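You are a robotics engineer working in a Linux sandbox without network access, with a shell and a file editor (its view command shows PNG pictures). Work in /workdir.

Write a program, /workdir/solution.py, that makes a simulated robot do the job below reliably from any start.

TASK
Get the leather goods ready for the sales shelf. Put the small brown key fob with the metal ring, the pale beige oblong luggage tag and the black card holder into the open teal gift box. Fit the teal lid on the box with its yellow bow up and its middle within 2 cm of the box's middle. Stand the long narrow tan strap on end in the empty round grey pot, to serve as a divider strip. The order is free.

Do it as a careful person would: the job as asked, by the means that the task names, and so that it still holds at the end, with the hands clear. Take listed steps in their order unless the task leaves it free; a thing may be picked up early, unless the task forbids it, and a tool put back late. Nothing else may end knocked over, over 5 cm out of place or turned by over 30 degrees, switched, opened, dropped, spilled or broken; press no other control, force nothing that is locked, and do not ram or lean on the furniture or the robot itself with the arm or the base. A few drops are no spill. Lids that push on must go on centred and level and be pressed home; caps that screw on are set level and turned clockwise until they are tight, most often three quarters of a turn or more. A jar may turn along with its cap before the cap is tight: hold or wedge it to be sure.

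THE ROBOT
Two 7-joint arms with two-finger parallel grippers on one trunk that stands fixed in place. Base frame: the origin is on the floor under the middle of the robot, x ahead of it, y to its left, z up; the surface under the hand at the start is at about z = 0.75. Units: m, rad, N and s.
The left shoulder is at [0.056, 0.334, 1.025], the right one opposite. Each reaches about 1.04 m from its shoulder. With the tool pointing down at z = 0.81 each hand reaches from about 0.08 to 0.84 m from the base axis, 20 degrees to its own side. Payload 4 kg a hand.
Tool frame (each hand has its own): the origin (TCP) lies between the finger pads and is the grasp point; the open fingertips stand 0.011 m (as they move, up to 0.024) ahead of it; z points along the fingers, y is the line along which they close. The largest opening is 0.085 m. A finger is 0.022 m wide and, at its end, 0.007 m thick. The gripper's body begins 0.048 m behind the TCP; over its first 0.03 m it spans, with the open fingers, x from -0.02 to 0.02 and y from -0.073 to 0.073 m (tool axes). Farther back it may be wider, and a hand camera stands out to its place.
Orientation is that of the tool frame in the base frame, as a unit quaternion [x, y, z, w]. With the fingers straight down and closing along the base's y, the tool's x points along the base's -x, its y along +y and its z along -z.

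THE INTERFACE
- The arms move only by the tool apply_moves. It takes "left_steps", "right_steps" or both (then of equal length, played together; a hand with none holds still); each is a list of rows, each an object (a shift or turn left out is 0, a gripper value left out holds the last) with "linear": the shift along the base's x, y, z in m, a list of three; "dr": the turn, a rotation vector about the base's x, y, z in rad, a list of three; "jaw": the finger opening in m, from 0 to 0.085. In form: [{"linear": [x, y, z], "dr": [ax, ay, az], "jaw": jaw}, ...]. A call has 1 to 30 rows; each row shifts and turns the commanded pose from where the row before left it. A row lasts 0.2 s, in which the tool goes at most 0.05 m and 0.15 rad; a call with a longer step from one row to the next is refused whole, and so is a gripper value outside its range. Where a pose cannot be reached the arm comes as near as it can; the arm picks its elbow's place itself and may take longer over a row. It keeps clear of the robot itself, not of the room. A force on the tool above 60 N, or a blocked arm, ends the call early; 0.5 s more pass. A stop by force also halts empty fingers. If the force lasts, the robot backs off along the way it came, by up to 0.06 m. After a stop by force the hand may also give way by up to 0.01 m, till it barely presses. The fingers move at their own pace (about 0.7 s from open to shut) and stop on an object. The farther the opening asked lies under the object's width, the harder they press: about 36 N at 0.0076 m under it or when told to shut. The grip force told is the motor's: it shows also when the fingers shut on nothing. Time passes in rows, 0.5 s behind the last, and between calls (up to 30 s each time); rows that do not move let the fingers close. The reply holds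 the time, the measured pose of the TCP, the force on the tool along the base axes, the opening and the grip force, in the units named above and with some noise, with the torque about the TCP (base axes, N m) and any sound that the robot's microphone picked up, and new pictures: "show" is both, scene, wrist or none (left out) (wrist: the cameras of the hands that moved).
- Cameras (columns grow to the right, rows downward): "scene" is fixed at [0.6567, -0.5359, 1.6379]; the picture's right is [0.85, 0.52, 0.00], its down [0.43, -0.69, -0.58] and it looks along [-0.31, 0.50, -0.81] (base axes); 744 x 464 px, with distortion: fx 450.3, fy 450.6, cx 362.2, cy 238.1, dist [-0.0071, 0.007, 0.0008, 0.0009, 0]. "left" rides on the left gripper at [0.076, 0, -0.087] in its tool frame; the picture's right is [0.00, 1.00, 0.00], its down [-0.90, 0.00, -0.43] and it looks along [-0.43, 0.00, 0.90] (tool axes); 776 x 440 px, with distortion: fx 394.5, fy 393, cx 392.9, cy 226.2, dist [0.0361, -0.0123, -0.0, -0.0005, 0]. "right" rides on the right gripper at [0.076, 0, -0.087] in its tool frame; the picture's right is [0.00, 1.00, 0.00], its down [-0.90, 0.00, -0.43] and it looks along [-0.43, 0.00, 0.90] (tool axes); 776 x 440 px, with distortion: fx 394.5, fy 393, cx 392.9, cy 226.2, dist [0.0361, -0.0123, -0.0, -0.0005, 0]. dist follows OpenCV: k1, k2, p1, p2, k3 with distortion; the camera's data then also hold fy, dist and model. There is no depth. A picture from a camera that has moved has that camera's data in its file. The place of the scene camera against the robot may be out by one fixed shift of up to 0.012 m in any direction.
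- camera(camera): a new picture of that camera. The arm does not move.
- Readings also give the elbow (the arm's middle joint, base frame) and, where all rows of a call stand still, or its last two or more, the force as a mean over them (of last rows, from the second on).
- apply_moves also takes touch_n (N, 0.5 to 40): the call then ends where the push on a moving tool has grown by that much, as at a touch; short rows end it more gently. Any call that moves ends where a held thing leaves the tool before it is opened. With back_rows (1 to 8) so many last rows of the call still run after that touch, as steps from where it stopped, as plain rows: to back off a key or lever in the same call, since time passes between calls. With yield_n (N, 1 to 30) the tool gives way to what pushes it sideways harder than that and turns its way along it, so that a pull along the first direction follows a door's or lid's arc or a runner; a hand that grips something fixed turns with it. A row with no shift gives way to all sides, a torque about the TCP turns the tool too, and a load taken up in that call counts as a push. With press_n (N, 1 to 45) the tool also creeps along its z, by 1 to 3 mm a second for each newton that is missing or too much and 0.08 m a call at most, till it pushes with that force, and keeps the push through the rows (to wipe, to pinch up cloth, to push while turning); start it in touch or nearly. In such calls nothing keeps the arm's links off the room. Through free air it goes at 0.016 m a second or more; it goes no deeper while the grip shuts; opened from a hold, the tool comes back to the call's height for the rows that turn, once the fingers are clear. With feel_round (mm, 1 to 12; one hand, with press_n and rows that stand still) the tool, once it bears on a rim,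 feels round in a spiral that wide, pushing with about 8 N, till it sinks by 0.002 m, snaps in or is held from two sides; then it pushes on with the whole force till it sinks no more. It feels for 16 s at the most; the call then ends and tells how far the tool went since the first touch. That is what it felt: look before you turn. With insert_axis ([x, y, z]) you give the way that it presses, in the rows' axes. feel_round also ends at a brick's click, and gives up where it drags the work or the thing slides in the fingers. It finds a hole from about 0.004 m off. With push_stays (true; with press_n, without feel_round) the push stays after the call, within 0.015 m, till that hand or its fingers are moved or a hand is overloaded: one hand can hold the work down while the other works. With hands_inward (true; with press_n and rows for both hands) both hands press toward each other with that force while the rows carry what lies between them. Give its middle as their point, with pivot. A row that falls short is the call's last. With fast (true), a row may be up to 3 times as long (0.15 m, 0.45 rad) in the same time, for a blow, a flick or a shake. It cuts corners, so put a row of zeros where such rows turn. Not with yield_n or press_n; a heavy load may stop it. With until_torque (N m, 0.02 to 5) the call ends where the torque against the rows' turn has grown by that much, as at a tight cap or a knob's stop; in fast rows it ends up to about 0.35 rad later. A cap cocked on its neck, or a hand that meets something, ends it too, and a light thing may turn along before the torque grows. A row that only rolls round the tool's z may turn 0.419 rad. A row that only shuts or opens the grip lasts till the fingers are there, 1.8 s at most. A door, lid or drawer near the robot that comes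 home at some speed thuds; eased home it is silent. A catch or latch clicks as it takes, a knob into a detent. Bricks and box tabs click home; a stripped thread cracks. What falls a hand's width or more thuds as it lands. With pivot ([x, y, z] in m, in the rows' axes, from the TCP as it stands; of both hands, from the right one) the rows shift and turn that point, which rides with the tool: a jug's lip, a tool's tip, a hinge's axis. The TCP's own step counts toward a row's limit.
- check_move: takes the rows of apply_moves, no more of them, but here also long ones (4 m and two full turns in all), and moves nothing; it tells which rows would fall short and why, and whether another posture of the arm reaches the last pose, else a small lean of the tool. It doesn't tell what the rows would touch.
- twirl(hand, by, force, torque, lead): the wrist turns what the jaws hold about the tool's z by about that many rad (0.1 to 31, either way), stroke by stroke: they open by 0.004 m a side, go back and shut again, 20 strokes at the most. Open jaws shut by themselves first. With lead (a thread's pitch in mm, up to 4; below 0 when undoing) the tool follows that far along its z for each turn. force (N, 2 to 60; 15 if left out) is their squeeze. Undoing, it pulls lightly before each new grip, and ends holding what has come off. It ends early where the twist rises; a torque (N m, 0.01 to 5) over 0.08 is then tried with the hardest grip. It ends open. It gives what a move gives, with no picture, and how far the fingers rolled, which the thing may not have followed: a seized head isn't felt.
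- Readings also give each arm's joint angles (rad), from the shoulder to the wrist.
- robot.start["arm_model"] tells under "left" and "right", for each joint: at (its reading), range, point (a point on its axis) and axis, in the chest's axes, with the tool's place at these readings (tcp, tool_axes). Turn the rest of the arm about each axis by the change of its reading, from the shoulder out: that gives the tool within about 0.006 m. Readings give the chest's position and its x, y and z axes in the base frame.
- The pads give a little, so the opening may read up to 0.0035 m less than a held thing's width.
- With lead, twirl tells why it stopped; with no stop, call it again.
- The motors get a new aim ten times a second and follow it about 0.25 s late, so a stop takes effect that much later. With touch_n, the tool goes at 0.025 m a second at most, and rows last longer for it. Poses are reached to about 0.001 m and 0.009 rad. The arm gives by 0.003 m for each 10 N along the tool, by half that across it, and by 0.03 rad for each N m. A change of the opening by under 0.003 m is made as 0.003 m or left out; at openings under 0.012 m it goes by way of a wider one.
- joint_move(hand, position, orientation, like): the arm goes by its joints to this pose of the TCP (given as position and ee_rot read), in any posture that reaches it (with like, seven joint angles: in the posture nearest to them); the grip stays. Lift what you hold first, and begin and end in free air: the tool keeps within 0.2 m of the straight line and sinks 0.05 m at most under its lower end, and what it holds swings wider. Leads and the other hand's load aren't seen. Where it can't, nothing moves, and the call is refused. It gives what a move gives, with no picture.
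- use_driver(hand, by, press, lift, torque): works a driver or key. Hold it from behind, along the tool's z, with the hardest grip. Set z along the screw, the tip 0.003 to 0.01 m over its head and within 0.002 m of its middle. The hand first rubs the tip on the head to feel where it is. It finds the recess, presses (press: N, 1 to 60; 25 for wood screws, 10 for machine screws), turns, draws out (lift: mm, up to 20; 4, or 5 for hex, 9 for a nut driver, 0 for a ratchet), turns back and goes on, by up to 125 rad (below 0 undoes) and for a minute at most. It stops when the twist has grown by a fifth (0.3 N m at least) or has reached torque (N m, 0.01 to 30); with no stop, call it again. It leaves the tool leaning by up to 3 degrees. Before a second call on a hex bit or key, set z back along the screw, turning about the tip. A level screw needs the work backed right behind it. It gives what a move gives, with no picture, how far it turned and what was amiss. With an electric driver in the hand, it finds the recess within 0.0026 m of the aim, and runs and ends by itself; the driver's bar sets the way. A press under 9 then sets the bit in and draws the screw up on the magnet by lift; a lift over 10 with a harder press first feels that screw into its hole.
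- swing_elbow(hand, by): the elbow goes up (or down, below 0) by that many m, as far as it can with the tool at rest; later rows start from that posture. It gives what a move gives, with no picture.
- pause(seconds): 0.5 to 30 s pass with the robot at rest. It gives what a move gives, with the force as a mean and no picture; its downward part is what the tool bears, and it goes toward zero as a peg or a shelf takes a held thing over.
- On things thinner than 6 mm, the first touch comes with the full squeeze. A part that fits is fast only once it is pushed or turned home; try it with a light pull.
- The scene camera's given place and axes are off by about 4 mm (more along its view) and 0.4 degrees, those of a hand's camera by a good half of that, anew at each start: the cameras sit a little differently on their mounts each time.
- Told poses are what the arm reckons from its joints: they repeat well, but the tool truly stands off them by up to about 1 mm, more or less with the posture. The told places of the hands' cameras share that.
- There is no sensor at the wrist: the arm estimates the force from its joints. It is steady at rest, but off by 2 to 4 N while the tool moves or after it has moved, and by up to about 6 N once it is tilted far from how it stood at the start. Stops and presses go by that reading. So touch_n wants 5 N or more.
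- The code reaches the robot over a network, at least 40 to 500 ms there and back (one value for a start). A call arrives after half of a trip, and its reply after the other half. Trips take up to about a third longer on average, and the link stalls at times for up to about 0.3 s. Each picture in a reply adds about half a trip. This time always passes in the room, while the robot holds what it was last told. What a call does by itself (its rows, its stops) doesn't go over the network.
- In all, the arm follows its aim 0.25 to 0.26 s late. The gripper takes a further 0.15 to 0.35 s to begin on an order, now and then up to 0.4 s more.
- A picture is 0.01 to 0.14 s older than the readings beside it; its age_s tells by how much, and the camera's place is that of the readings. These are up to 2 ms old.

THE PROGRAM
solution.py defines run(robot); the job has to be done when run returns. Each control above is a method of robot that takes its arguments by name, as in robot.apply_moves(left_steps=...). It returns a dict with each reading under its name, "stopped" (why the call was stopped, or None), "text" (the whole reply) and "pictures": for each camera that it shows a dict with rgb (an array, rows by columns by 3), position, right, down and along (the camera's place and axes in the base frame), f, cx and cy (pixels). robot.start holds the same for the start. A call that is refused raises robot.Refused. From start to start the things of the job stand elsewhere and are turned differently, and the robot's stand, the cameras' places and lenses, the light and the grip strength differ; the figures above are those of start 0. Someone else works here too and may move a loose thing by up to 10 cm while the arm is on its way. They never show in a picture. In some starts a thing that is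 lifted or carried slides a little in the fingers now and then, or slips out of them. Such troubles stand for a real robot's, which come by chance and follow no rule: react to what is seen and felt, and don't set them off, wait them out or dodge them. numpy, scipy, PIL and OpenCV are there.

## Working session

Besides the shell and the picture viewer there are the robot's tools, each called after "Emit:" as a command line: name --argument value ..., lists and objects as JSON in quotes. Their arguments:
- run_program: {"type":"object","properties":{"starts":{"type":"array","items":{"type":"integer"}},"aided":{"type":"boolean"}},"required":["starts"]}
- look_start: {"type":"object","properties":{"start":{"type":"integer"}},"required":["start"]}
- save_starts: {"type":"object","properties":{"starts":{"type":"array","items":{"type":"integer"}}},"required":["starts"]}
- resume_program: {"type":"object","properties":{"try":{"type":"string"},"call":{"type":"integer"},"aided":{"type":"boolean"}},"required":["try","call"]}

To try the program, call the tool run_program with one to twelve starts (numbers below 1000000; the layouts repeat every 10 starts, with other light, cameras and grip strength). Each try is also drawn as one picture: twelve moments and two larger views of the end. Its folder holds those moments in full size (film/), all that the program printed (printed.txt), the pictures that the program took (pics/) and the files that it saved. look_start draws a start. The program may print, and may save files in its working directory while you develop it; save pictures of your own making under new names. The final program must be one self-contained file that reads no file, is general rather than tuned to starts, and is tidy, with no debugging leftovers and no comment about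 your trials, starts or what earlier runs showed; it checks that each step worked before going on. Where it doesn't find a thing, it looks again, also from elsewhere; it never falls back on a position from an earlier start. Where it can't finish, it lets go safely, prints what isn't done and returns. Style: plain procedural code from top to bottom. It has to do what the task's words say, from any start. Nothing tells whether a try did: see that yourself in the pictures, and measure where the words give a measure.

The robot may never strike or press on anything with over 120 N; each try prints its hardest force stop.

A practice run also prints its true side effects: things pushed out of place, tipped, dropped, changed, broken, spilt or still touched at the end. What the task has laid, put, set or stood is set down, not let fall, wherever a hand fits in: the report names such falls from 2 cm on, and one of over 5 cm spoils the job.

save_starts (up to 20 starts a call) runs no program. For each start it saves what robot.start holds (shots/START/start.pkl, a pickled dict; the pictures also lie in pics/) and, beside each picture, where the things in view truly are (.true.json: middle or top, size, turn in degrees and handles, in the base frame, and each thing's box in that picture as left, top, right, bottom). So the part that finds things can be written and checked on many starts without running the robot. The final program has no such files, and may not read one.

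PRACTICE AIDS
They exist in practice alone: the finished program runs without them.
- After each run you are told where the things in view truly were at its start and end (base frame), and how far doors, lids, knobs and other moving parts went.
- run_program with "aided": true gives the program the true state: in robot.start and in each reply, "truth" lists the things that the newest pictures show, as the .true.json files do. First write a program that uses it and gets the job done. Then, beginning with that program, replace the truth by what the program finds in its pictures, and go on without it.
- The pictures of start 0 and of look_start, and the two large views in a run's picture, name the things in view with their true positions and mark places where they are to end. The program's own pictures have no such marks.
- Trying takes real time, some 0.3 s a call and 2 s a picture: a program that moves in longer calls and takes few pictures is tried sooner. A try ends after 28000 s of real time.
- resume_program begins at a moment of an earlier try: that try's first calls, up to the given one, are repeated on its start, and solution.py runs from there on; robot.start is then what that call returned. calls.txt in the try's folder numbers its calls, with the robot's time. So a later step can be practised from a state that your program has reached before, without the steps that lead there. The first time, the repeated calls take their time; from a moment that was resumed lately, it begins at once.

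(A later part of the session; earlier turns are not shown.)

```bash
cd /workdir; f(){ awk -v a=$2 -v b=$3 '$1>=a && $1<=b' runs/$1/log.txt | cut -c1-290 | sed 's/ J \[[^]]*\]//; s/off \[[^]]*\]//'; }; f 019_start127 405 495; echo; f 019_start128 345 520 | grep -v "fit box"
```

```text
  409   = lower  left [0.4356 0.1346 0.761 1.639 -0 -0] 0.006 -> -0.0001144
  410   shot 36 left [0.4358 0.135 0.761 1.639 -0 -0]  w 0.0853
  410   fit upturned card holder (P(0.4363 0.1348 0.7500|94.3 -0.0 -0.0) 0.9399 0.6915)
  414   = close_on  left upturned card holder [0.4356 0.1346 0.761 1.639 -0 -0] -> True
  414   = take  upturned card holder box -> left
  414   > bring
  414    path left 18 rows [0.44 0.14 0.88 1.64 -0] [0.46 0.11 0.88 1.58 -0] [0.46 0.11 0.88 1.57 0] [0.58 0.11 0.88 1.57 0] .. [0.58 0.11 0.88 2.36 0]
  419    
  419   < bring -> [0.5799 0.1117 0.7664 2.357 0 0]
  421   shot 37 left [0.58 0.1108 0.879 2.357 0 0]  w 0.0742 TRUE card holder [0.58, 0.111, 0.87] y135 t172
  421   fit upturned card holder (P(0.5805 0.1125 0.8640|136.9 0.1 0.1) 0.4741 0.6809)
  421   = in_fingers  upturned card holder P(-0.0002 0.0000 0.0150|179.5 0.0 180.0) -> None
  421   fit box (P(0.5914 0.1008 0.7500|0.1 -0.0 -0.0) 0.881 0.525)
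  436   = lower  left [0.5804 0.1118 0.7764 2.357 0 0] 0.014 -> 0.02528
  440   shot 38 left [0.5802 0.1119 0.8801 2.357 0 0]  w 0.0742 TRUE card holder [0.579, 0.114, 0.872] y142 t139 TRUE box [0.581, 0.105, 0.798] y93 t0
  440   fit upturned card holder (P(0.5776 0.1132 0.8651|134.8 0.1 -0.1) 0.2213 0.6809)
  440   = in_fingers  upturned card holder P(-0.0002 0.0000 0.0150|179.5 0.0 180.0) -> None
  440   fit box (P(0.5821 0.1051 0.7500|3.5 -0.0 0.0) 0.7951 0.5625)
  442   shot 39 left [0.5701 0.1154 0.8792 2.418 0 0]  w 0.0742 TRUE card holder [0.569, 0.117, 0.871] y145 t139
  442   fit upturned card holder (P(0.5674 0.1167 0.8642|138.3 -0.1 0.0) 0.2398 0.6809)
  442   = in_fingers  upturned card holder P(-0.0002 0.0000 0.0150|179.5 0.0 180.0) -> None
  442   fit box (P(0.5819 0.1050 0.7500|3.5 -0.0 -0.0) 0.6867 0.5188)
  456   = move  left [0.5703 0.1153 0.7884 2.417 0 0] -> False SHORT left joints allow a turn about the tool's z of: [3.491, -4.014][0.417, 0.84, 0.033, 1.424, -0.023, 0.876, 0.351][-0.253, 0.021, -0.162, 1.6, 0.007, 1.517, 2.032] [0.5731 0.1146 0.7957 2.409 0.0016 0.007]
  456   = lower  left [0.5703 0.1153 0.7764 2.417 0 0] 0.014 -> 0.01928
  459   = move  left [0.5703 0.1153 0.8794 2.417 0 0] -> False SHORT left joints allow a turn about the tool's z of: [3.316, -4.014][0.403, 0.728, 0.024, 1.368, -0.031, 1.051, 0.346][-0.253, 0.021, -0.162, 1.6, 0.007, 1.517, 2.032] [0.5675 0.1161 0.8718 2.427 0.0005 -0.0126]
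  460   shot 40 left [0.5678 0.116 0.8722 2.427 0.0005 -0.0126]  w 0.0734 TRUE card holder [0.567, 0.118, 0.864] y142 t148 TRUE box [0.572, 0.106, 0.798] y98 t0
  460   fit upturned card holder (P(0.5671 0.1166 0.8572|138.6 -0.0 0.6) 0.2079 0.6702)
  460   = in_fingers  upturned card holder P(-0.0002 0.0000 0.0150|179.5 0.0 180.0) -> None
  460   fit box (P(0.5730 0.1064 0.7500|8.2 -0.0 0.0) 0.7596 0.55)
  475   = move  left [0.5823 0.1189 0.8085 0.9289 0 0] -> False SHORT left joints allow a turn about the tool's z of: [1.92, -5.585][0.194, 0.84, -0.335, 1.424, 0.332, 0.871, 1.585][-0.253, 0.021, -0.162, 1.6, 0.007, 1.517, 2.032] [0.5879 0.1187 0.8122 0.9323 -0.0178 0.0582]
  475   = lower  left [0.5823 0.1189 0.7764 0.9289 0 0] 0.014 -> 0.03579
  478   shot 41 left [0.5805 0.1186 0.8745 0.9289 0 0]  w 0.0731 TRUE card holder [0.582, 0.12, 0.867] y60 t137 TRUE box [0.573, 0.115, 0.798] y101 t0
  478   fit upturned card holder (P(0.5859 0.1202 0.8594|51.4 0.3 0.7) 0.3501 0.4043)
  478   = in_fingers  upturned card holder P(-0.0002 0.0000 0.0150|179.5 0.0 180.0) -> None
  478   fit box (P(0.5743 0.1151 0.7500|10.7 -0.0 -0.0) 0.697 0.5625)
  490   = move  left [0.583 0.1279 0.8106 0.9722 0 0] -> False SHORT left joints allow a turn about the tool's z of: [1.92, -5.585][0.18, 0.846, -0.339, 1.4, 0.321, 0.916, 1.562][-0.253, 0.021, -0.162, 1.6, 0.007, 1.517, 2.032] [0.5882 0.1273 0.8142 0.9793 -0.0081 0.0315]
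  490   = lower  left [0.583 0.1279 0.7764 0.9722 0 0] 0.014 -> 0.03779
  495  < pack -> None

  346   = lower  left [0.3371 0.2151 0.761 3.388 -0 -0] 0.006 -> -0.0005144
  347   shot 35 left [0.3377 0.2145 0.7605 3.388 -0 -0]  w 0.0852
  347   fit upturned card holder (P(0.3371 0.2141 0.7500|14.7 0.0 0.0) 0.7302 1)
  350   = close_on  left upturned card holder [0.3371 0.2151 0.761 3.388 -0 -0] -> True
  350   = take  upturned card holder box -> left
  350   > bring
  350    path left 19 rows [0.34 0.21 0.88 3.39 -0] [0.33 0.21 0.88 3.39 -0] [0.28 0.17 0.88 3.41 0] [0.31 0.06 0.88 3.41 0] .. [0.31 0.06 0.88 2.63 0]
  355    
  355   < bring -> [0.3147 0.0572 0.7664 2.629 0 0]
  356   shot 36 left [0.3144 0.0578 0.8791 2.629 0 0]  w 0.0748 TRUE card holder [0.314, 0.059, 0.867] y151 t177
  356   fit upturned card holder (P(0.3141 0.0574 0.8646|-28.3 0.1 -0.3) 0.1588 0.6809)
  356   = in_fingers  upturned card holder P(-0.0007 0.0000 0.0145|-0.6 -0.0 179.9) -> None
  362   = lower  left [0.3141 0.0547 0.7764 2.629 0 0] 0.014 -> 0.08427
  365   shot 37 left [0.3138 0.0545 0.879 2.629 0 0]  w 0.0748 TRUE card holder [0.313, 0.055, 0.867] y151 t177
  365   fit upturned card holder (P(0.3135 0.0543 0.8645|-28.4 0.1 -0.3) 0.1906 0.6915)
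  365   = in_fingers  upturned card holder P(-0.0007 0.0000 0.0145|-0.6 -0.0 179.9) -> None
  371   = lower  left [0.3142 0.0549 0.7764 2.628 0 0] 0.014 -> 0.08407
  374   shot 38 left [0.3143 0.0546 0.8784 2.628 0 0]  w 0.0748
  374   fit upturned card holder (P(0.3141 0.0544 0.8639|-28.4 0.1 -0.4) 0.1866 0.6915)
  374   = in_fingers  upturned card holder P(-0.0007 0.0000 0.0145|-0.6 -0.0 179.9) -> None
  381   = lower  left [0.3143 0.055 0.7764 2.628 0 0] 0.014 -> 0.08377
  383   shot 39 left [0.3136 0.0553 0.8785 2.628 0 0]  w 0.0748
  383   fit upturned card holder (P(0.3133 0.0550 0.8640|-28.4 0.1 -0.3) 0.1598 0.6915)
  383   = in_fingers  upturned card holder P(-0.0007 0.0000 0.0145|-0.6 -0.0 179.9) -> None
  390   = lower  left [0.3143 0.0549 0.7764 2.627 0 0] 0.014 -> 0.08397
  393   shot 40 left [0.3134 0.0549 0.8784 2.627 0 0]  w 0.0748
  393   fit upturned card holder (P(0.3133 0.0547 0.8639|-28.6 -0.0 -0.3) 0.1702 0.6915)
  393   = in_fingers  upturned card holder P(-0.0007 0.0000 0.0145|-0.6 -0.0 179.9) -> None
  399   = lower  left [0.3142 0.0547 0.7764 2.627 0 0] 0.014 -> 0.08417
  402   shot 41 left [0.3146 0.0543 0.879 2.627 0 0]  w 0.0748
  402   fit upturned card holder (P(0.3141 0.0539 0.8645|-28.5 -0.0 -0.3) 0.1866 0.6915)
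  402   = in_fingers  upturned card holder P(-0.0007 0.0000 0.0145|-0.6 -0.0 179.9) -> None
  408   = lower  left [0.3137 0.0545 0.7764 2.626 0 0] 0.014 -> 0.08406
  408  < pack -> None
  408  > put_back  left
  424   = lower  left [0.3377 0.2145 0.7639 3.388 -0 -0] 0.004 -> 0.001075
  428  < put_back -> None
  428  > pack  upturned card holder
  432   = choose_grasp  left upturned card holder -> [0.338 0.2147 0.761 3.398 -0 -0]
  437   shot 42 left [0.3385 0.2146 0.9901 3.398 0 0]  w 0.0852 TRUE card holder [0.34, 0.21, 0.752] y-166 t177
  437   sight upturned card holder (0.7118 P(0.3391 0.2106 0.7500|14.3 0.0 0.0)) (0.6809 P(0.3392 0.2106 0.7500|-166.2 -0.0 0.0))
  437   = choose_grasp  left upturned card holder -> [0.3391 0.2106 0.761 3.391 -0 0]
  450   = lower  left [0.3391 0.2106 0.761 3.391 -0 0] 0.006 -> -0.0006144
  451   shot 43 left [0.3388 0.2102 0.7604 3.391 -0 0]  w 0.0852
  451   fit upturned card holder (P(0.3396 0.2098 0.7500|14.7 0.0 0.0) 0.7074 1)
  454   = close_on  left upturned card holder [0.3391 0.2106 0.761 3.391 -0 0] -> True
  454   = take  upturned card holder box -> left
  454   > bring
  454    path left 19 rows [0.34 0.21 0.88 3.39 -0] [0.33 0.21 0.88 3.39 -0] [0.28 0.17 0.88 3.41 0] [0.31 0.06 0.88 3.41 0] .. [0.31 0.06 0.88 2.63 0]
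  458    
  458   < bring -> [0.3141 0.0567 0.7664 2.626 0 0]
  460   shot 44 left [0.3139 0.057 0.8799 2.626 0 0]  w 0.074 TRUE card holder [0.315, 0.057, 0.871] y150 t172
  460   fit upturned card holder (P(0.3134 0.0566 0.8654|-27.1 -0.1 0.1) 0.1444 0.6702)
  460   = in_fingers  upturned card holder P(0.0005 0.0000 0.0145|-0.5 -0.0 -180.0) -> None
  466   = lower  left [0.3138 0.0548 0.7764 2.625 0 0] 0.014 -> 0.08397
  469   shot 45 left [0.314 0.055 0.8789 2.625 0 0]  w 0.074 TRUE card holder [0.315, 0.056, 0.87] y150 t171
  469   fit upturned card holder (P(0.3132 0.0544 0.8644|-27.3 -0.2 0.0) 0.1376 0.6809)
  469   = in_fingers  upturned card holder P(0.0005 0.0000 0.0145|-0.5 -0.0 -180.0) -> None
  475   = lower  left [0.3134 0.0544 0.7764 2.625 0 0] 0.014 -> 0.08417
  478   shot 46 left [0.3135 0.0544 0.8786 2.625 0 0]  w 0.074 TRUE card holder [0.314, 0.055, 0.869] y150 t172
  478   fit upturned card holder (P(0.3130 0.0541 0.8641|-27.1 -0.1 0.0) 0.1422 0.6809)
  478   = in_fingers  upturned card holder P(0.0005 0.0000 0.0145|-0.5 -0.0 -180.0) -> None
  484   = lower  left [0.3138 0.0547 0.7764 2.624 0 0] 0.014 -> 0.08377
  487   shot 47 left [0.3138 0.0551 0.8788 2.624 0 0]  w 0.074
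  487   fit upturned card holder (P(0.3132 0.0547 0.8643|-27.2 -0.1 0.0) 0.1458 0.6809)
  487   = in_fingers  upturned card holder P(0.0005 0.0000 0.0145|-0.5 -0.0 -180.0) -> None
  499   = lower  left [0.3136 0.0546 0.7764 2.624 0 0] 0.014 -> 0.03947
  503   shot 48 left [0.3136 0.0546 0.8792 2.624 0 0]  w 0.074 TRUE card holder [0.313, 0.056, 0.872] y159 t137 TRUE box [0.318, 0.046, 0.798] y17 t0
  503   fit upturned card holder (P(0.3106 0.0562 0.8647|-30.3 0.1 -0.1) 0.09775 0.6809)
  503   = in_fingers  upturned card holder P(0.0005 0.0000 0.0145|-0.5 -0.0 -180.0) -> None
  512   = move  left [0.3039 0.0526 0.7949 2.644 0 0] -> False STOP stopped in row 3 (left hand): the held thing left the tool; the commanded pose is now the measured one [0.3045 0.0528 0.7953 2.644 -0.0014 -0.0024]
  512   = lower  left [0.3039 0.0526 0.7764 2.644 0 0] 0.014 -> 0.01886
  516  < pack -> None
  518  shot 49 left [0.3172 0.0452 0.9894 2.644 0 0]  w 0.0788 TRUE card holder [0.325, 0.046, 0.951] y148 t177 TRUE box [0.32, 0.038, 0.994] y22 t0
  518  > search  box
```

```bash
cd /workdir; ls; ls dev; wc -l dev/sol.py
```

```text
dev
pics
runs
shots
solution.py
start0
view
build.sh
buildi.sh
cal.pkl
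cal0.py
col0.py
common.py
d9v.py
data9.py
drops.py
e1.py
e10.py
e2.py
e3.py
e4.py
e5.py
e6.py
e7.py
e8.py
e9.py
e_a.py
e_b.py
e_c.py
ed1.py
ev.py
find.pkl
inj.py
inject.py
jb.py
lib0.py
opt_box.py
p1_see.py
rs.py
sol.py
sol_v1.py
sol_v2.py
sol_v3.py
sol_v4.py
sol_v5.py
t1.py
t10.py
t2.py
t3.py
t4.py
t5.py
t6.py
t7.py
t8.py
t9.py
t_find.py
t_mask.py
t_pose.py
t_rep.py
t_room.py
t_size.py
t_v.py
u1.py
u2.py
u3.py
u4.py
u5.py
u6.py
u7.py
wrap.py
x1.py
x2.py
x3.py
1351 dev/sol.py
```

```bash
cd /workdir; sed -n 1,520p dev/sol.py
```

```text
"""Pack the key fob, luggage tag and card holder into the gift box, fit its lid and stand the strap in the pot."""
from contextlib import suppress

import cv2
import numpy as np
from scipy.optimize import least_squares
from scipy.spatial.transform import Rotation

TABLE = 0.75
CLEAR = TABLE + 0.21                      # height at which a hand and its load pass over the things
AREA = (0.22, 0.88, -0.62, 0.62)          # x and y limits of the search
CELL = 0.003                              # side of a cell in the map of the bare table
UP = np.array([0.0, 0.0, 1.0])
SIDE = {'left': 1, 'right': -1}
GOODS = ('card holder', 'luggage tag', 'key fob')
FACES = ('card holder', 'upturned card holder')
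TALL = ('box', 'lid', 'pot')
RIM = TABLE + 0.097                       # height of the box's rim
FLOOR = 0.004                             # thickness of the box's and the pot's bottom
LID_DEPTH = 0.026                         # how far the lid goes down over the rim
REACH = 0.69                              # how far from its shoulder a hand can work, pointing down
POSTURE = [0, 0.1, 0, 1.6, 0, 1.4, 2.0]   # joint angles of a resting arm, elbow up and far from all limits

# A stance is the tool's (x, y, z, yaw, tilt, roll); at zero angles the fingers point down, the camera on the
# robot's side. These are the left hand's; the right hand's are their mirror images.
REST = (0.38, 0.36, 1.12, 1.2, 0, 0)
SURVEY = ((0.36, 0.25, 1.17, 0, 0, 0), (0.47, 0.2, 1.1, 0, 0, 0), (0.46, 0.27, 1.1, np.pi, 0, 0),
          (0.45, 0.25, 0.95, np.pi, 0, 0), (0.44, 0.25, 0.95, 0, 0, 0))
LOOKOUTS = ((0.38, 0.05, 1.15, 0, 0, 0), (0.56, 0.02, 1.1, 0, 0, 0), (0.52, 0.02, 1.1, np.pi, 0, 0),
            (0.46, 0.3, 1.12, np.pi / 2, 0, 0), (0.38, 0.3, 1.15, 0.1, 0, 0))

# Colours as ranges of (log R/G, log B/G, log G), counted from the colour of the cutting mat.
COLOURS = {
    'brown': ((0.55, -0.60, -2.0), (0.90, -0.20, -0.1)),
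    'tan': ((0.42, -0.58, -1.5), (0.68, -0.24, 0.3)),
    'shaded tan': ((0.42, -0.60, -2.6), (0.90, -0.20, 0.3)),
    'beige': ((0.31, -0.40, -1.2), (0.48, -0.15, 0.6)),
    'yellow': ((0.12, -1.30, -1.3), (0.55, -0.15, 0.9)),
    'black': ((0.12, -0.15, -3.0), (0.36, 0.10, -0.7)),
    'grey': ((0.13, -0.13, -1.5), (0.31, 0.05, 0.8)),
    'white': ((0.05, -0.10, -0.3), (0.31, 0.10, 0.8)),
    'teal': ((-3.0, -0.10, -2.2), (-0.11, 0.18, 0.4)),
    'slate': ((-0.25, -0.03, -3.5), (0.17, 0.28, -0.6)),
    'mat': ((-0.10, -0.08, -0.8), (0.13, 0.08, 0.7)),
}


# ---------------------------------------------------------------- geometry

def turn(vector):
    return Rotation.from_rotvec(vector).as_matrix()


def pose_of(position, axes=np.eye(3)):
    pose = np.eye(4)
    pose[:3, :3], pose[:3, 3] = axes, position
    return pose


def flat_pose(position, yaw):
    return pose_of(position, turn(UP * yaw))


def carry(pose, points):
    return np.asarray(points) @ pose[:3, :3].T + pose[:3, 3]


def yaw_of(pose):
    return np.arctan2(pose[1, 0], pose[0, 0])


def heading(yaw):
    return np.array([np.cos(yaw), np.sin(yaw), 0.0])


def nearest(angle, period, wanted):
    """The angle plus the whole number of periods that brings it nearest to the wanted one."""
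    return angle + np.round((wanted - angle) / period) * period


def lattice(xs, ys, zs):
    return np.stack(np.meshgrid(xs, ys, zs, indexing='ij'), -1).reshape(-1, 3).astype(float)


def patch(half_x, half_y, z, nx, ny):
    return lattice(np.linspace(-half_x, half_x, nx), np.linspace(-half_y, half_y, ny), [z])


def sides(half_x, half_y, z, corner=0.0, step=0.003):
    """Points along the straight sides of a rectangle, each followed by its outward normal."""
    rows = []
    for sign in (-1, 1):
        for x in np.linspace(corner - half_x, half_x - corner, max(3, int(2 * (half_x - corner) / step))):
            rows.append([x, sign * half_y, z, 0, sign, 0])
        for y in np.linspace(corner - half_y, half_y - corner, max(3, int(2 * (half_y - corner) / step))):
            rows.append([sign * half_x, y, z, sign, 0, 0])
    return np.array(rows)


def circle(radius, z, count):
    normals = np.array([heading(angle) for angle in np.arange(count) * 2 * np.pi / count])
    return np.hstack([normals * radius + UP * z, normals])


# ---------------------------------------------------------------- the things
# A thing's frame lies on its underside, with x along its length.
#   half, height, body: the room that it takes up      period: the turn after which it looks the same
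#   colour, core, z: its main colour, the half width of the area so coloured and the height of that area
#   marks: (points, colour, whether the points have that colour)
#   edge: its outline, across which tone @ contrast falls by more than step on the way out
#   foot: the height of the outline where a side faces the camera
#   notch: points in it and points beside it, which are darker

def leather_piece(half_x, half_y, corner, colour):
    return {
        'half': (half_x, half_y), 'height': 0.003, 'period': np.pi, 'colour': colour, 'core': half_y, 'z': 0.003,
        'body': sides(half_x, half_y, 0.003, corner / 2, 0.01)[:, :3],
        'marks': [(patch(half_x - 0.005, half_y - 0.004, 0.003, 8, 4), colour, True),
                  (sides(half_x + 0.005, half_y + 0.005, 0.003, 0.005, 0.009)[:, :3], colour, False)],
        'edge': sides(half_x, half_y, 0.0028, corner, 0.002), 'foot': 0.0002, 'contrast': (1, -1, 0), 'step': 0.2}


def key_fob():
    """Found by its leather part; the ring may lie beyond either end."""
    return {**leather_piece(0.025, 0.011, 0.006, 'brown'), 'half': (0.047, 0.0135), 'height': 0.007,
            'body': np.vstack([patch(0.036, 0.0135, 0.003, 5, 2), patch(0.047, 0.005, 0.003, 2, 2)])}


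def card_holder():
    """Found by its black pocket; the thin grey flap stands out on the +y side."""
    edge = sides(0.0503, 0.0293, 0, 0.005, 0.002)
    edge[:, 2] = 0.0044 + edge[:, 1] * 0.062
    ring = sides(0.056, 0.035, 0.003, 0.005, 0.01)
    return {
        'half': (0.051, 0.04), 'height': 0.007, 'period': 2 * np.pi, 'colour': 'black', 'core': 0.029, 'z': 0.004,
        'body': np.vstack([lattice([-0.0505, 0.0505], [-0.028, 0, 0.035], [0.003]),
                           lattice([-0.041, 0, 0.041], [-0.0295, 0.044], [0.003])]),
        'marks': [(patch(0.045, 0.021, 0.004, 8, 5) - [0, 0.003, 0], 'black', True),
                  (ring[ring[:, 4] < 1, :3], 'black', False),
                  (patch(0.04, 0.002, 0.001, 8, 2) + [0, 0.036, 0], 'grey', True)],
        'edge': edge[(edge[:, 4] < 1) | (abs(edge[:, 0]) > 0.04)], 'foot': 0.0005, 'contrast': (0, 0, -1), 'step': 0.2,
        'notch': (patch(0.004, 0.002, 0.003, 3, 3) + [0, 0.0255, 0],
                  lattice([-0.019, -0.016, 0.016, 0.019], [0.023, 0.026], [0.006]))}


def upturned_card_holder():
    """Black all over; the flap's wavy edge may lie on either side."""
    piece = leather_piece(0.0503, 0.0373, 0.008, 'black')
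    edge = piece['edge'][(piece['edge'][:, 4] == 0) | (abs(piece['edge'][:, 0]) < 0.018)]
    return {**piece, 'height': 0.007, 'z': 0.005, 'edge': edge + [0, 0, 0.002, 0, 0, 0], 'foot': 0.002, 'contrast': (0, 0, -1)}


def box_lid():
    """The ribbon runs along y."""
    plain = [-0.063, -0.05, -0.035, 0.035, 0.05, 0.063]
    edge = sides(0.0694, 0.0694, 0.027, 0.008)
    return {
        'half': (0.0695, 0.0695), 'height': 0.052, 'period': np.pi, 'colour': 'teal', 'core': 0.069, 'z': 0.029,
        'body': lattice([-0.0695, 0.0695], [-0.0695, 0.0695], [0, 0.028]),
        'marks': [(lattice(plain, plain, [0.029]), 'teal', True),
                  (lattice([-0.004, 0.004], [-0.063, -0.054, -0.045, 0.045, 0.054, 0.063], [0.029]), 'yellow', True),
                  (sides(0.09, 0.09, 0.012, 0.01, 0.02)[:, :3], 'teal', False)],
        'edge': edge[abs(edge[:, 0]) > 0.013], 'foot': 0.0, 'contrast': (-1, 0, 0), 'step': 0.08}


def gift_box():
    """Found by its grey inside, which ends at the thin teal rim."""
    return {
        'half': (0.0655, 0.0655), 'height': 0.097, 'period': np.pi / 2, 'colour': 'grey', 'core': 0.064, 'z': 0.097,
        'body': lattice([-0.0655, 0.0655], [-0.0655, 0.0655], [0, 0.097]),
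        'marks': [(sides(0.058, 0.058, 0.097, 0, 0.012)[:, :3], 'grey', True),
                  (patch(0.04, 0.04, 0.097, 4, 4), 'mat', False),
                  (sides(0.07, 0.07, 0.097, 0, 0.012)[:, :3], 'grey', False)],
        'edge': sides(0.0641, 0.0641, 0.097, 0.003), 'contrast': (1, 0, 0), 'step': 0.06}


def round_pot():
    """Found by its dark mouth."""
    return {
        'half': (0.0, 0.0), 'radius': 0.032, 'height': 0.085, 'period': 0.1, 'colour': 'slate', 'core': 0.03, 'z': 0.085,
        'body': np.vstack([circle(0.032, 0, 12), circle(0.032, 0.085, 12)])[:, :3],
        'marks': [(np.vstack([circle(0.025, 0.085, 20), circle(0.012, 0.085, 8)])[:, :3], 'slate', True),
                  (circle(0.038, 0.085, 24)[:, :3], 'slate', False)],
        'edge': circle(0.031, 0.085, 60), 'contrast': (0, 0, -1), 'step': 0.2}


THINGS = {
    'card holder': card_holder(),
    'upturned card holder': upturned_card_holder(),
    'luggage tag': leather_piece(0.05, 0.03, 0.008, 'beige'),
    'key fob': key_fob(),
    'strap': leather_piece(0.065, 0.015, 0.007, 'tan'),
    'lid': box_lid(),
    'box': gift_box(),
    'pot': round_pot(),
}

# How each is taken: its width in the fingers, the opening before, the height of the fingertips on it, the tool's
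# skew and roll against it, and the choices of (shift along the thing, tilt), best first.
UPRIGHT = ((0, 0), (0, 0.2), (0, -0.2))
GRIPS = {
    'card holder': {'width': 0.0592, 'open': 0.07, 'z': 0, 'skew': 0, 'roll': -0.035, 'choices': UPRIGHT},
    'upturned card holder': {'width': 0.0745, 'open': 0.085, 'z': 0, 'skew': 0, 'roll': 0, 'choices': UPRIGHT},
    'luggage tag': {'width': 0.0595, 'open': 0.072, 'z': 0, 'skew': 0, 'roll': 0, 'choices': UPRIGHT},
    'key fob': {'width': 0.0224, 'open': 0.036, 'z': 0, 'skew': 0, 'roll': 0, 'choices': UPRIGHT},
    'strap': {'width': 0.0295, 'open': 0.044, 'z': 0, 'skew': 0, 'roll': 0, 'choices': ((-0.04, -0.26), (-0.04, -0.1))},
    'lid': {'width': 0.018, 'open': 0.04, 'z': 0.029, 'skew': 0.13, 'roll': 0, 'choices': ((0, 0),)},
}


# ---------------------------------------------------------------- the hand

def fingertip(width):
    """How far the fingertips stand ahead of the tool's origin at this opening."""
    return np.sqrt(0.0575 ** 2 - (width / 2 - 0.0055) ** 2) - 0.033


def finger_blocks(width):
    """Both fingers as tapered blocks in the tool frame; each end of a block is (x0, x1, y0, y1, z)."""
    tip, pad, knuckle = fingertip(width), width / 2, 0.063 + width * 0.07
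    finger = [((-0.011, 0.011, pad, pad + 0.007, tip), (-0.011, 0.011, pad, pad + 0.015, tip - 0.035)),
              ((-0.014, 0.014, pad, pad + 0.015, tip - 0.033), (-0.014, 0.014, pad, pad + 0.031, tip - 0.047)),
              ((-0.014, 0.014, pad, pad + 0.031, tip - 0.047), (-0.014, 0.014, 0.03, knuckle, -0.07)),
              ((-0.02, 0.02, pad + 0.006, pad + 0.018, tip - 0.04), (-0.02, 0.02, 0.008, 0.025, -0.078)),
              ((-0.014, 0.014, 0.03, knuckle, -0.07), (-0.014, 0.014, 0.03, knuckle, -0.09))]
    return finger + [[(x0, x1, -y1, -y0, z) for x0, x1, y0, y1, z in block] for block in finger]


def hand_points(width):
    """Points that fill the fingers, the palm, the camera and the wrist."""
    body = [((-0.0375, 0.0375, -0.0375, 0.0375, -0.075), (-0.046, 0.046, -0.046, 0.046, -0.135)),
            ((-0.065, 0.096, -0.021, 0.021, -0.082), (-0.065, 0.096, -0.021, 0.021, -0.12)),
            ((-0.046, 0.08, -0.046, 0.046, -0.135), (-0.046, 0.08, -0.046, 0.046, -0.17))]
    points = []
    for front, back in np.array(finger_blocks(width) + body):
        for x0, x1, y0, y1, z in np.linspace(front, back, 2 + int(abs(front[4] - back[4]) / 0.012)):
            points.append(lattice(np.linspace(x0, x1, 2 + int((x1 - x0) / 0.016)),
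                                  np.linspace(y0, y1, 2 + int((y1 - y0) / 0.016)), [z]))
    return np.vstack(points)


def stance_pose(stance):
    return pose_of(stance[:3], Rotation.from_euler('ZYX', stance[3:] + np.pi * np.array([0, 1, 0])).as_matrix())


def stance_of(pose, yaw):
    """The stance for a pose of the tool, within half a turn of the given yaw."""
    return np.r_[pose[:3, 3], nearest(np.arctan2(-pose[1, 0], -pose[0, 0]), 2 * np.pi, yaw),
                 np.arcsin(pose[2, 0]), np.arctan2(-pose[2, 1], -pose[2, 2])]


def at_height(stance, z):
    return np.r_[stance[:2], z, stance[3:]]


def shifted(stance, shift):
    return np.r_[stance[:3] + shift, stance[3:]]


def mirrored(hand, stance):
    return np.array(stance, float) * [1, SIDE[hand], 1, SIDE[hand], 1, 1]


def other(hand):
    return 'left' if hand == 'right' else 'right'


def from_shoulder(hand, position):
    return position[..., :3] - np.array([0.06, SIDE[hand] * 0.33, 1.025])


def wrist_yaw(hand, position, turned):
    """The yaw at which the wrist, working at this position, stands so far from the start of its one full turn."""
    way = from_shoulder(hand, position)
    return np.arctan2(way[1], way[0]) + SIDE[hand] * turned


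def drawn_in(hand, stance):
    """The downward stance, brought as much nearer to the shoulder as the arm's length asks."""
    wrist = from_shoulder(hand, stance) + 0.31 * UP
    share = np.sqrt(0.715 ** 2 - wrist[2] ** 2) / np.hypot(*wrist[:2])
    return shifted(stance, min(0, share - 1) * wrist * [1, 1, 0])


# ---------------------------------------------------------------- pictures

def project(view, points):
    local = (np.asarray(points) - view['eye']) @ view['axes']
    depth = np.maximum(local[..., 2], 0.01)
    x, y = np.clip(local[..., 0] / depth, -1.8, 1.8), np.clip(local[..., 1] / depth, -1.8, 1.8)
    k1, k2, p1, p2, k3 = view['dist']
    r2 = np.minimum(x * x + y * y, 2)
    gain = 1 + r2 * (k1 + r2 * (k2 + r2 * k3))
    return np.stack([view['cx'] + view['f'] * (x * gain + 2 * p1 * x * y + p2 * (r2 + 2 * x * x)),
                     view['cy'] + view['fy'] * (y * gain + p1 * (r2 + 2 * y * y) + 2 * p2 * x * y)], -1)


def sample(image, pixels):
    pixels = pixels.astype(np.float32)
    return cv2.remap(image, pixels[..., 0], pixels[..., 1], cv2.INTER_LINEAR)


def mask_at(mask, pixels):
    """The mask at these pixels, False outside the picture."""
    column, row = np.moveaxis(np.rint(pixels).astype(int), -1, 0)
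    inside = (column >= 0) & (column < mask.shape[1]) & (row >= 0) & (row < mask.shape[0])
    return inside & mask[np.where(inside, row, 0), np.where(inside, column, 0)]


def level_grid(step, z=TABLE, area=AREA):
    x, y = np.meshgrid(np.arange(area[0], area[1], step), np.arange(area[2], area[3], step))
    return np.stack([x, y, np.full(x.shape, z)], -1)


def hide(view, corners, margin):
    """The view without the pixels that the hull of these corners covers."""
    mask = view['clear'].astype(np.uint8)
    hull = cv2.convexHull(np.rint(project(view, corners)).astype(np.int32))
    cv2.fillConvexPoly(mask, hull, 0)
    cv2.polylines(mask, [hull], True, 0, 2 * margin)
    return {**view, 'clear': mask > 0}


def remount(view, mount):
    """The view after a small shift and turn of the camera on its mount."""
    return {**view, 'eye': view['eye'] + view['axes'] @ mount[:3], 'axes': view['axes'] @ turn(mount[3:])}


def make_view(picture, tool, width, mount, mat):
    """A picture as tones counted from the mat's, with its camera and the pixels that the fingers leave clear."""
    red, green, blue = cv2.split(np.log(cv2.GaussianBlur(picture['rgb'].astype(np.float32), (0, 0), 0.7) + 4))
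    view = remount({
        'eye': np.array(picture['position'], float),
        'axes': np.array([picture['right'], picture['down'], picture['along']], float).T,
        'f': picture['f'], 'fy': picture.get('fy', picture['f']), 'cx': picture['cx'], 'cy': picture['cy'],
        'dist': picture.get('dist', [0.0] * 5), 'tool': tool,
        'tone': np.dstack([red - green, blue - green, green]) - np.float32(mat),
        'clear': np.pad(np.ones(np.array(green.shape) - 2, bool), 1)}, mount)
    for block in finger_blocks(width):
        view = hide(view, carry(tool, np.vstack([lattice(end[:2], end[2:4], end[4:]) for end in block])), 3)
    return view


def coloured(view, colour):
    return (cv2.inRange(view['tone'], *COLOURS[colour]) > 0) & view['clear']


def light_at(view, points):
    """The brightness of those of the points that are in view."""
    pixels = project(view, points)
    return sample(view['tone'], pixels[None])[0, mask_at(view['clear'], pixels), 2]


def mat_tone(views):
    """The commonest greenish tone on the table."""
    tones = []
    for view in views:
        pixels = project(view, level_grid(0.006))
        tones.append(sample(view['tone'], pixels)[mask_at(view['clear'], pixels)])
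    tones = np.vstack(tones)
    tones = tones[(tones[:, 0] < -0.08) & (tones[:, 0] > -0.45) & (tones[:, 2] > 4)]
    mat = np.median(tones, 0)
    for _ in range(5):
        mat = np.median(tones[np.hypot(*(tones - mat)[:, :2].T) < 0.08], 0)
    return mat


def texture_matches(first, second, half=13, reach=14):
    """Pairs of places, in pixels, at which two maps of the table show the same texture."""
    mask = np.pad((first[1] & second[1])[30:-30, 30:-30], 30)
    corners = cv2.goodFeaturesToTrack(np.clip(first[0], -0.1, 0.1), 150, 0.05, 15, mask=mask, blockSize=9)
    pairs, wide = [], half + reach
    for x, y in [] if corners is None else corners[:, 0].astype(int):
        score = cv2.matchTemplate(second[0][y - wide:y + wide + 1, x - wide:x + wide + 1],
                                  first[0][y - half:y + half + 1, x - half:x + half + 1], cv2.TM_CCOEFF_NORMED)
        _, best, _, (i, j) = cv2.minMaxLoc(score)
        if best > 0.85 and 0 < i < 2 * reach and 0 < j < 2 * reach:
            before, after = score[[j, j - 1], [i - 1, i]], score[[j, j + 1], [i + 1, i]]
            fine = (after - before) / (2 * np.maximum(2 * best - before - after, 1e-6))
            pairs.append([[x, y], fine + [x + i - reach, y + j - reach]])
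    return np.array(pairs)


def find_mount(views):
    """The shift and turn of the camera on its mount with which its views of the table agree best."""
    grid, maps, matches = level_grid(0.001), [], []
    for view in views:
        pixels = project(view, grid)
        light = sample(np.ascontiguousarray(view['tone'][..., 2]), pixels)
        maps.append((cv2.GaussianBlur(light, (0, 0), 1) - cv2.GaussianBlur(light, (0, 0), 4),
                     cv2.erode(mask_at(view['clear'], pixels).astype(np.uint8), np.ones((41, 41), np.uint8))))
    for i in range(len(views)):
        for j in range(i):
            pairs = texture_matches(maps[i], maps[j])
            if len(pairs) > 3:
                places = grid[0, 0] + np.pad(pairs * 0.001, ((0, 0), (0, 0), (0, 1)))
                matches.append([(views[k], (places[:, n] - views[k]['eye']) @ views[k]['axes'])
                                for n, k in enumerate((i, j))])

    def on_table(view, rays, mount):
        view = remount(view, mount)
        rays = rays @ view['axes'].T
        return (view['eye'] + rays * (TABLE - view['eye'][2]) / rays[:, 2:])[:, :2].ravel()

    def misfit(mount):
        gaps = [(on_table(*first, mount) - on_table(*second, mount)) / 0.0005 for first, second in matches]
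        return np.concatenate(gaps + [mount / 0.004])

    mount = np.zeros(6)
    for scale in (4, 1):
        mount = least_squares(misfit, mount, loss='cauchy', f_scale=scale, x_scale=0.001).x
    return mount


# ---------------------------------------------------------------- finding a thing in a picture

LYING = np.array([0.02, 0.02, 1e-5, 1e-5, 1e-5, 0.3])
GRIPPED = np.array([0.02, 0.02, 0.01, 1e-5, 0.1, 0.3])
LOOSE = np.array([0.02, 0.02, 0.01, 0.1, 0.1, 0.3])


def colour_agreement(view, thing, poses):
    """For each pose: how well the colours agree with the thing's marks, and which share of it is in view."""
    agreement, seen = [], []
    for points, colour, wanted in thing['marks']:
        pixels = project(view, points @ poses[:, :3, :3].transpose(0, 2, 1) + poses[:, None, :3, 3])
        clear = mask_at(view['clear'], pixels)
        right = clear & (mask_at(coloured(view, colour), pixels) == wanted)
        agreement.append((right.sum(1) + 1) / (clear.sum(1) + 1))
        seen.append(clear.mean(1))
    return np.prod(agreement, 0), seen[0]


def likely_poses(view, thing, base, area):
    """The few poses in the area at which the colours suggest the thing, lying flat at the height base."""
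    step = thing['core'] / 10 + 0.002
    grid = level_grid(step, base + thing['z'], area)
    pixels, size = project(view, grid), (int(thing['core'] * 1.6 / step) | 1,) * 2
    shown = cv2.blur(mask_at(coloured(view, thing['colour']), pixels).astype(np.float32), size)
    clear = cv2.blur(mask_at(view['clear'], pixels).astype(np.float32), size)
    spots = grid[(shown > 0.45 * clear) & (clear > 0.1)] - UP * thing['z']
    if not len(spots):
        return []
    yaws = np.arange(0, thing['period'], 0.11)
    poses = np.tile([flat_pose(np.zeros(3), yaw) for yaw in yaws], (len(spots), 1, 1))
    poses[:, :3, 3] = np.repeat(spots, len(yaws), 0)
    agreement, seen = np.hstack([colour_agreement(view, thing, poses[i:i + 5000]) for i in range(0, len(poses), 5000)])
    score, found = agreement * np.minimum(1, seen / 0.6), []
    while len(found) < 4 and score.max() > 0.2:
        found.append(poses[score.argmax()])
        near = np.linalg.norm(poses[:, :3, 3] - found[-1][:3, 3], axis=1) < 0.02
        score[near & (poses[:, :3, 0] @ found[-1][:3, 0] > 0)] = 0
    return found


def find_edges(view, thing, pose, reach):
    """Search across the thing's outline for the picture's edges. For each point of the outline this gives the point,
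    the edge's pixel, the direction of the search, the pixels to a millimetre, and whether it is visible and found."""
    edge, normal = thing['edge'][:, :3].copy(), thing['edge'][:, 3:] @ pose[:3, :3].T
    edge[np.sum((view['eye'] - carry(pose, edge)) * normal, 1) > 0, 2] = thing.get('foot', thing['z'])
    points = carry(pose, edge)
    pixels = project(view, points)
    along = project(view, points + np.cross(pose[:3, 2], normal) * 0.001) - pixels
    across = along[:, ::-1] * [1, -1] / np.maximum(np.linalg.norm(along, axis=1, keepdims=True), 1e-9)
    per_mm = np.sum((project(view, points + normal * 0.001) - pixels) * across, 1)
    across *= np.sign(per_mm)[:, None]
    span = int(2 * max(2, reach * 1000 * np.median(abs(per_mm)))) + 4
    line = pixels[:, None] + np.arange(-span, span + 1)[:, None] / 2 * across[:, None]
    clear, profile = mask_at(view['clear'], line), sample(view['tone'] @ np.float32(thing['contrast']), line)
    fall = (profile[:, :-6] - profile[:, 6:]) * (clear[:, :-6] & clear[:, 6:])
    peak = fall[:, 1:-1].argmax(1) + 1
    before, top, after = (fall[np.arange(len(edge)), peak + k] for k in (-1, 0, 1))
    fine = np.clip((after - before) / (2 * np.maximum(2 * top - before - after, 1e-6)), -1, 1)
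    visible = clear[:, span - 4:span + 5].all(1)
    target = pixels + ((peak + 3 - span + fine) / 2)[:, None] * across
    return edge, target, across, abs(per_mm), visible, visible & (top > thing['step'])


def fit_thing(view, name, pose, freedom=LYING, reaches=(0.007, 0.004, 0.002)):
    """Pull the thing's outline onto the picture's edges; freedom is how far the pose may give along and about its
    axes. Returns the pose, how well outline and colours agree (0 to 1) and the share of the outline in view."""
    thing, start, change = THINGS[name], pose, np.zeros(6)
    for reach in reaches:
        edge, target, across, per_mm, visible, found = find_edges(view, thing, pose, reach)
        if found.sum() < 10:
            return pose, 0.0, visible.mean()

        def misfit(change):
            pixels = project(view, carry(start @ pose_of(change[:3], turn(change[3:])), edge))
            return np.r_[np.sum((pixels - target) * across, 1)[found], change / freedom]

        scale = max(0.7, reach * 250 * np.median(per_mm))
        change = least_squares(misfit, change, loss='cauchy', f_scale=scale, x_scale=freedom).x
        pose = start @ pose_of(change[:3], turn(change[3:]))
    fitting = np.sum(abs(misfit(change)[:-6]) < np.maximum(1, reach * 500 * per_mm[found])) / visible.sum()
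    return pose, fitting * colour_agreement(view, thing, pose[None])[0][0], visible.mean()


def notch_shows(view, thing, pose):
    if 'notch' not in thing:
        return True
    inside, beside = (np.median(sample(view['tone'], project(view, carry(pose, [points])))[0, :, 2])
                      for points in thing['notch'])
    return inside > beside + 0.2


def sightings(view, name, area=AREA, least_visible=0.7, base=TABLE):
    """The poses at which the view shows the thing, as (score, pose). On the table it lies flat."""
    found = []
    for pose in likely_poses(view, THINGS[name], base, area):
        if base > TABLE:
            pose, _, _ = fit_thing(view, name, pose, LOOSE, (0.014, 0.01))
        pose, quality, visible = fit_thing(view, name, pose, LOOSE if base > TABLE else LYING)
        enough = 0.45 if name in TALL else 0.45 + 1.5 * (1 - visible)
        if quality > enough and visible > least_visible and notch_shows(view, THINGS[name], pose):
            found.append((quality * visible, pose))
    return found


def best_of(found):
```

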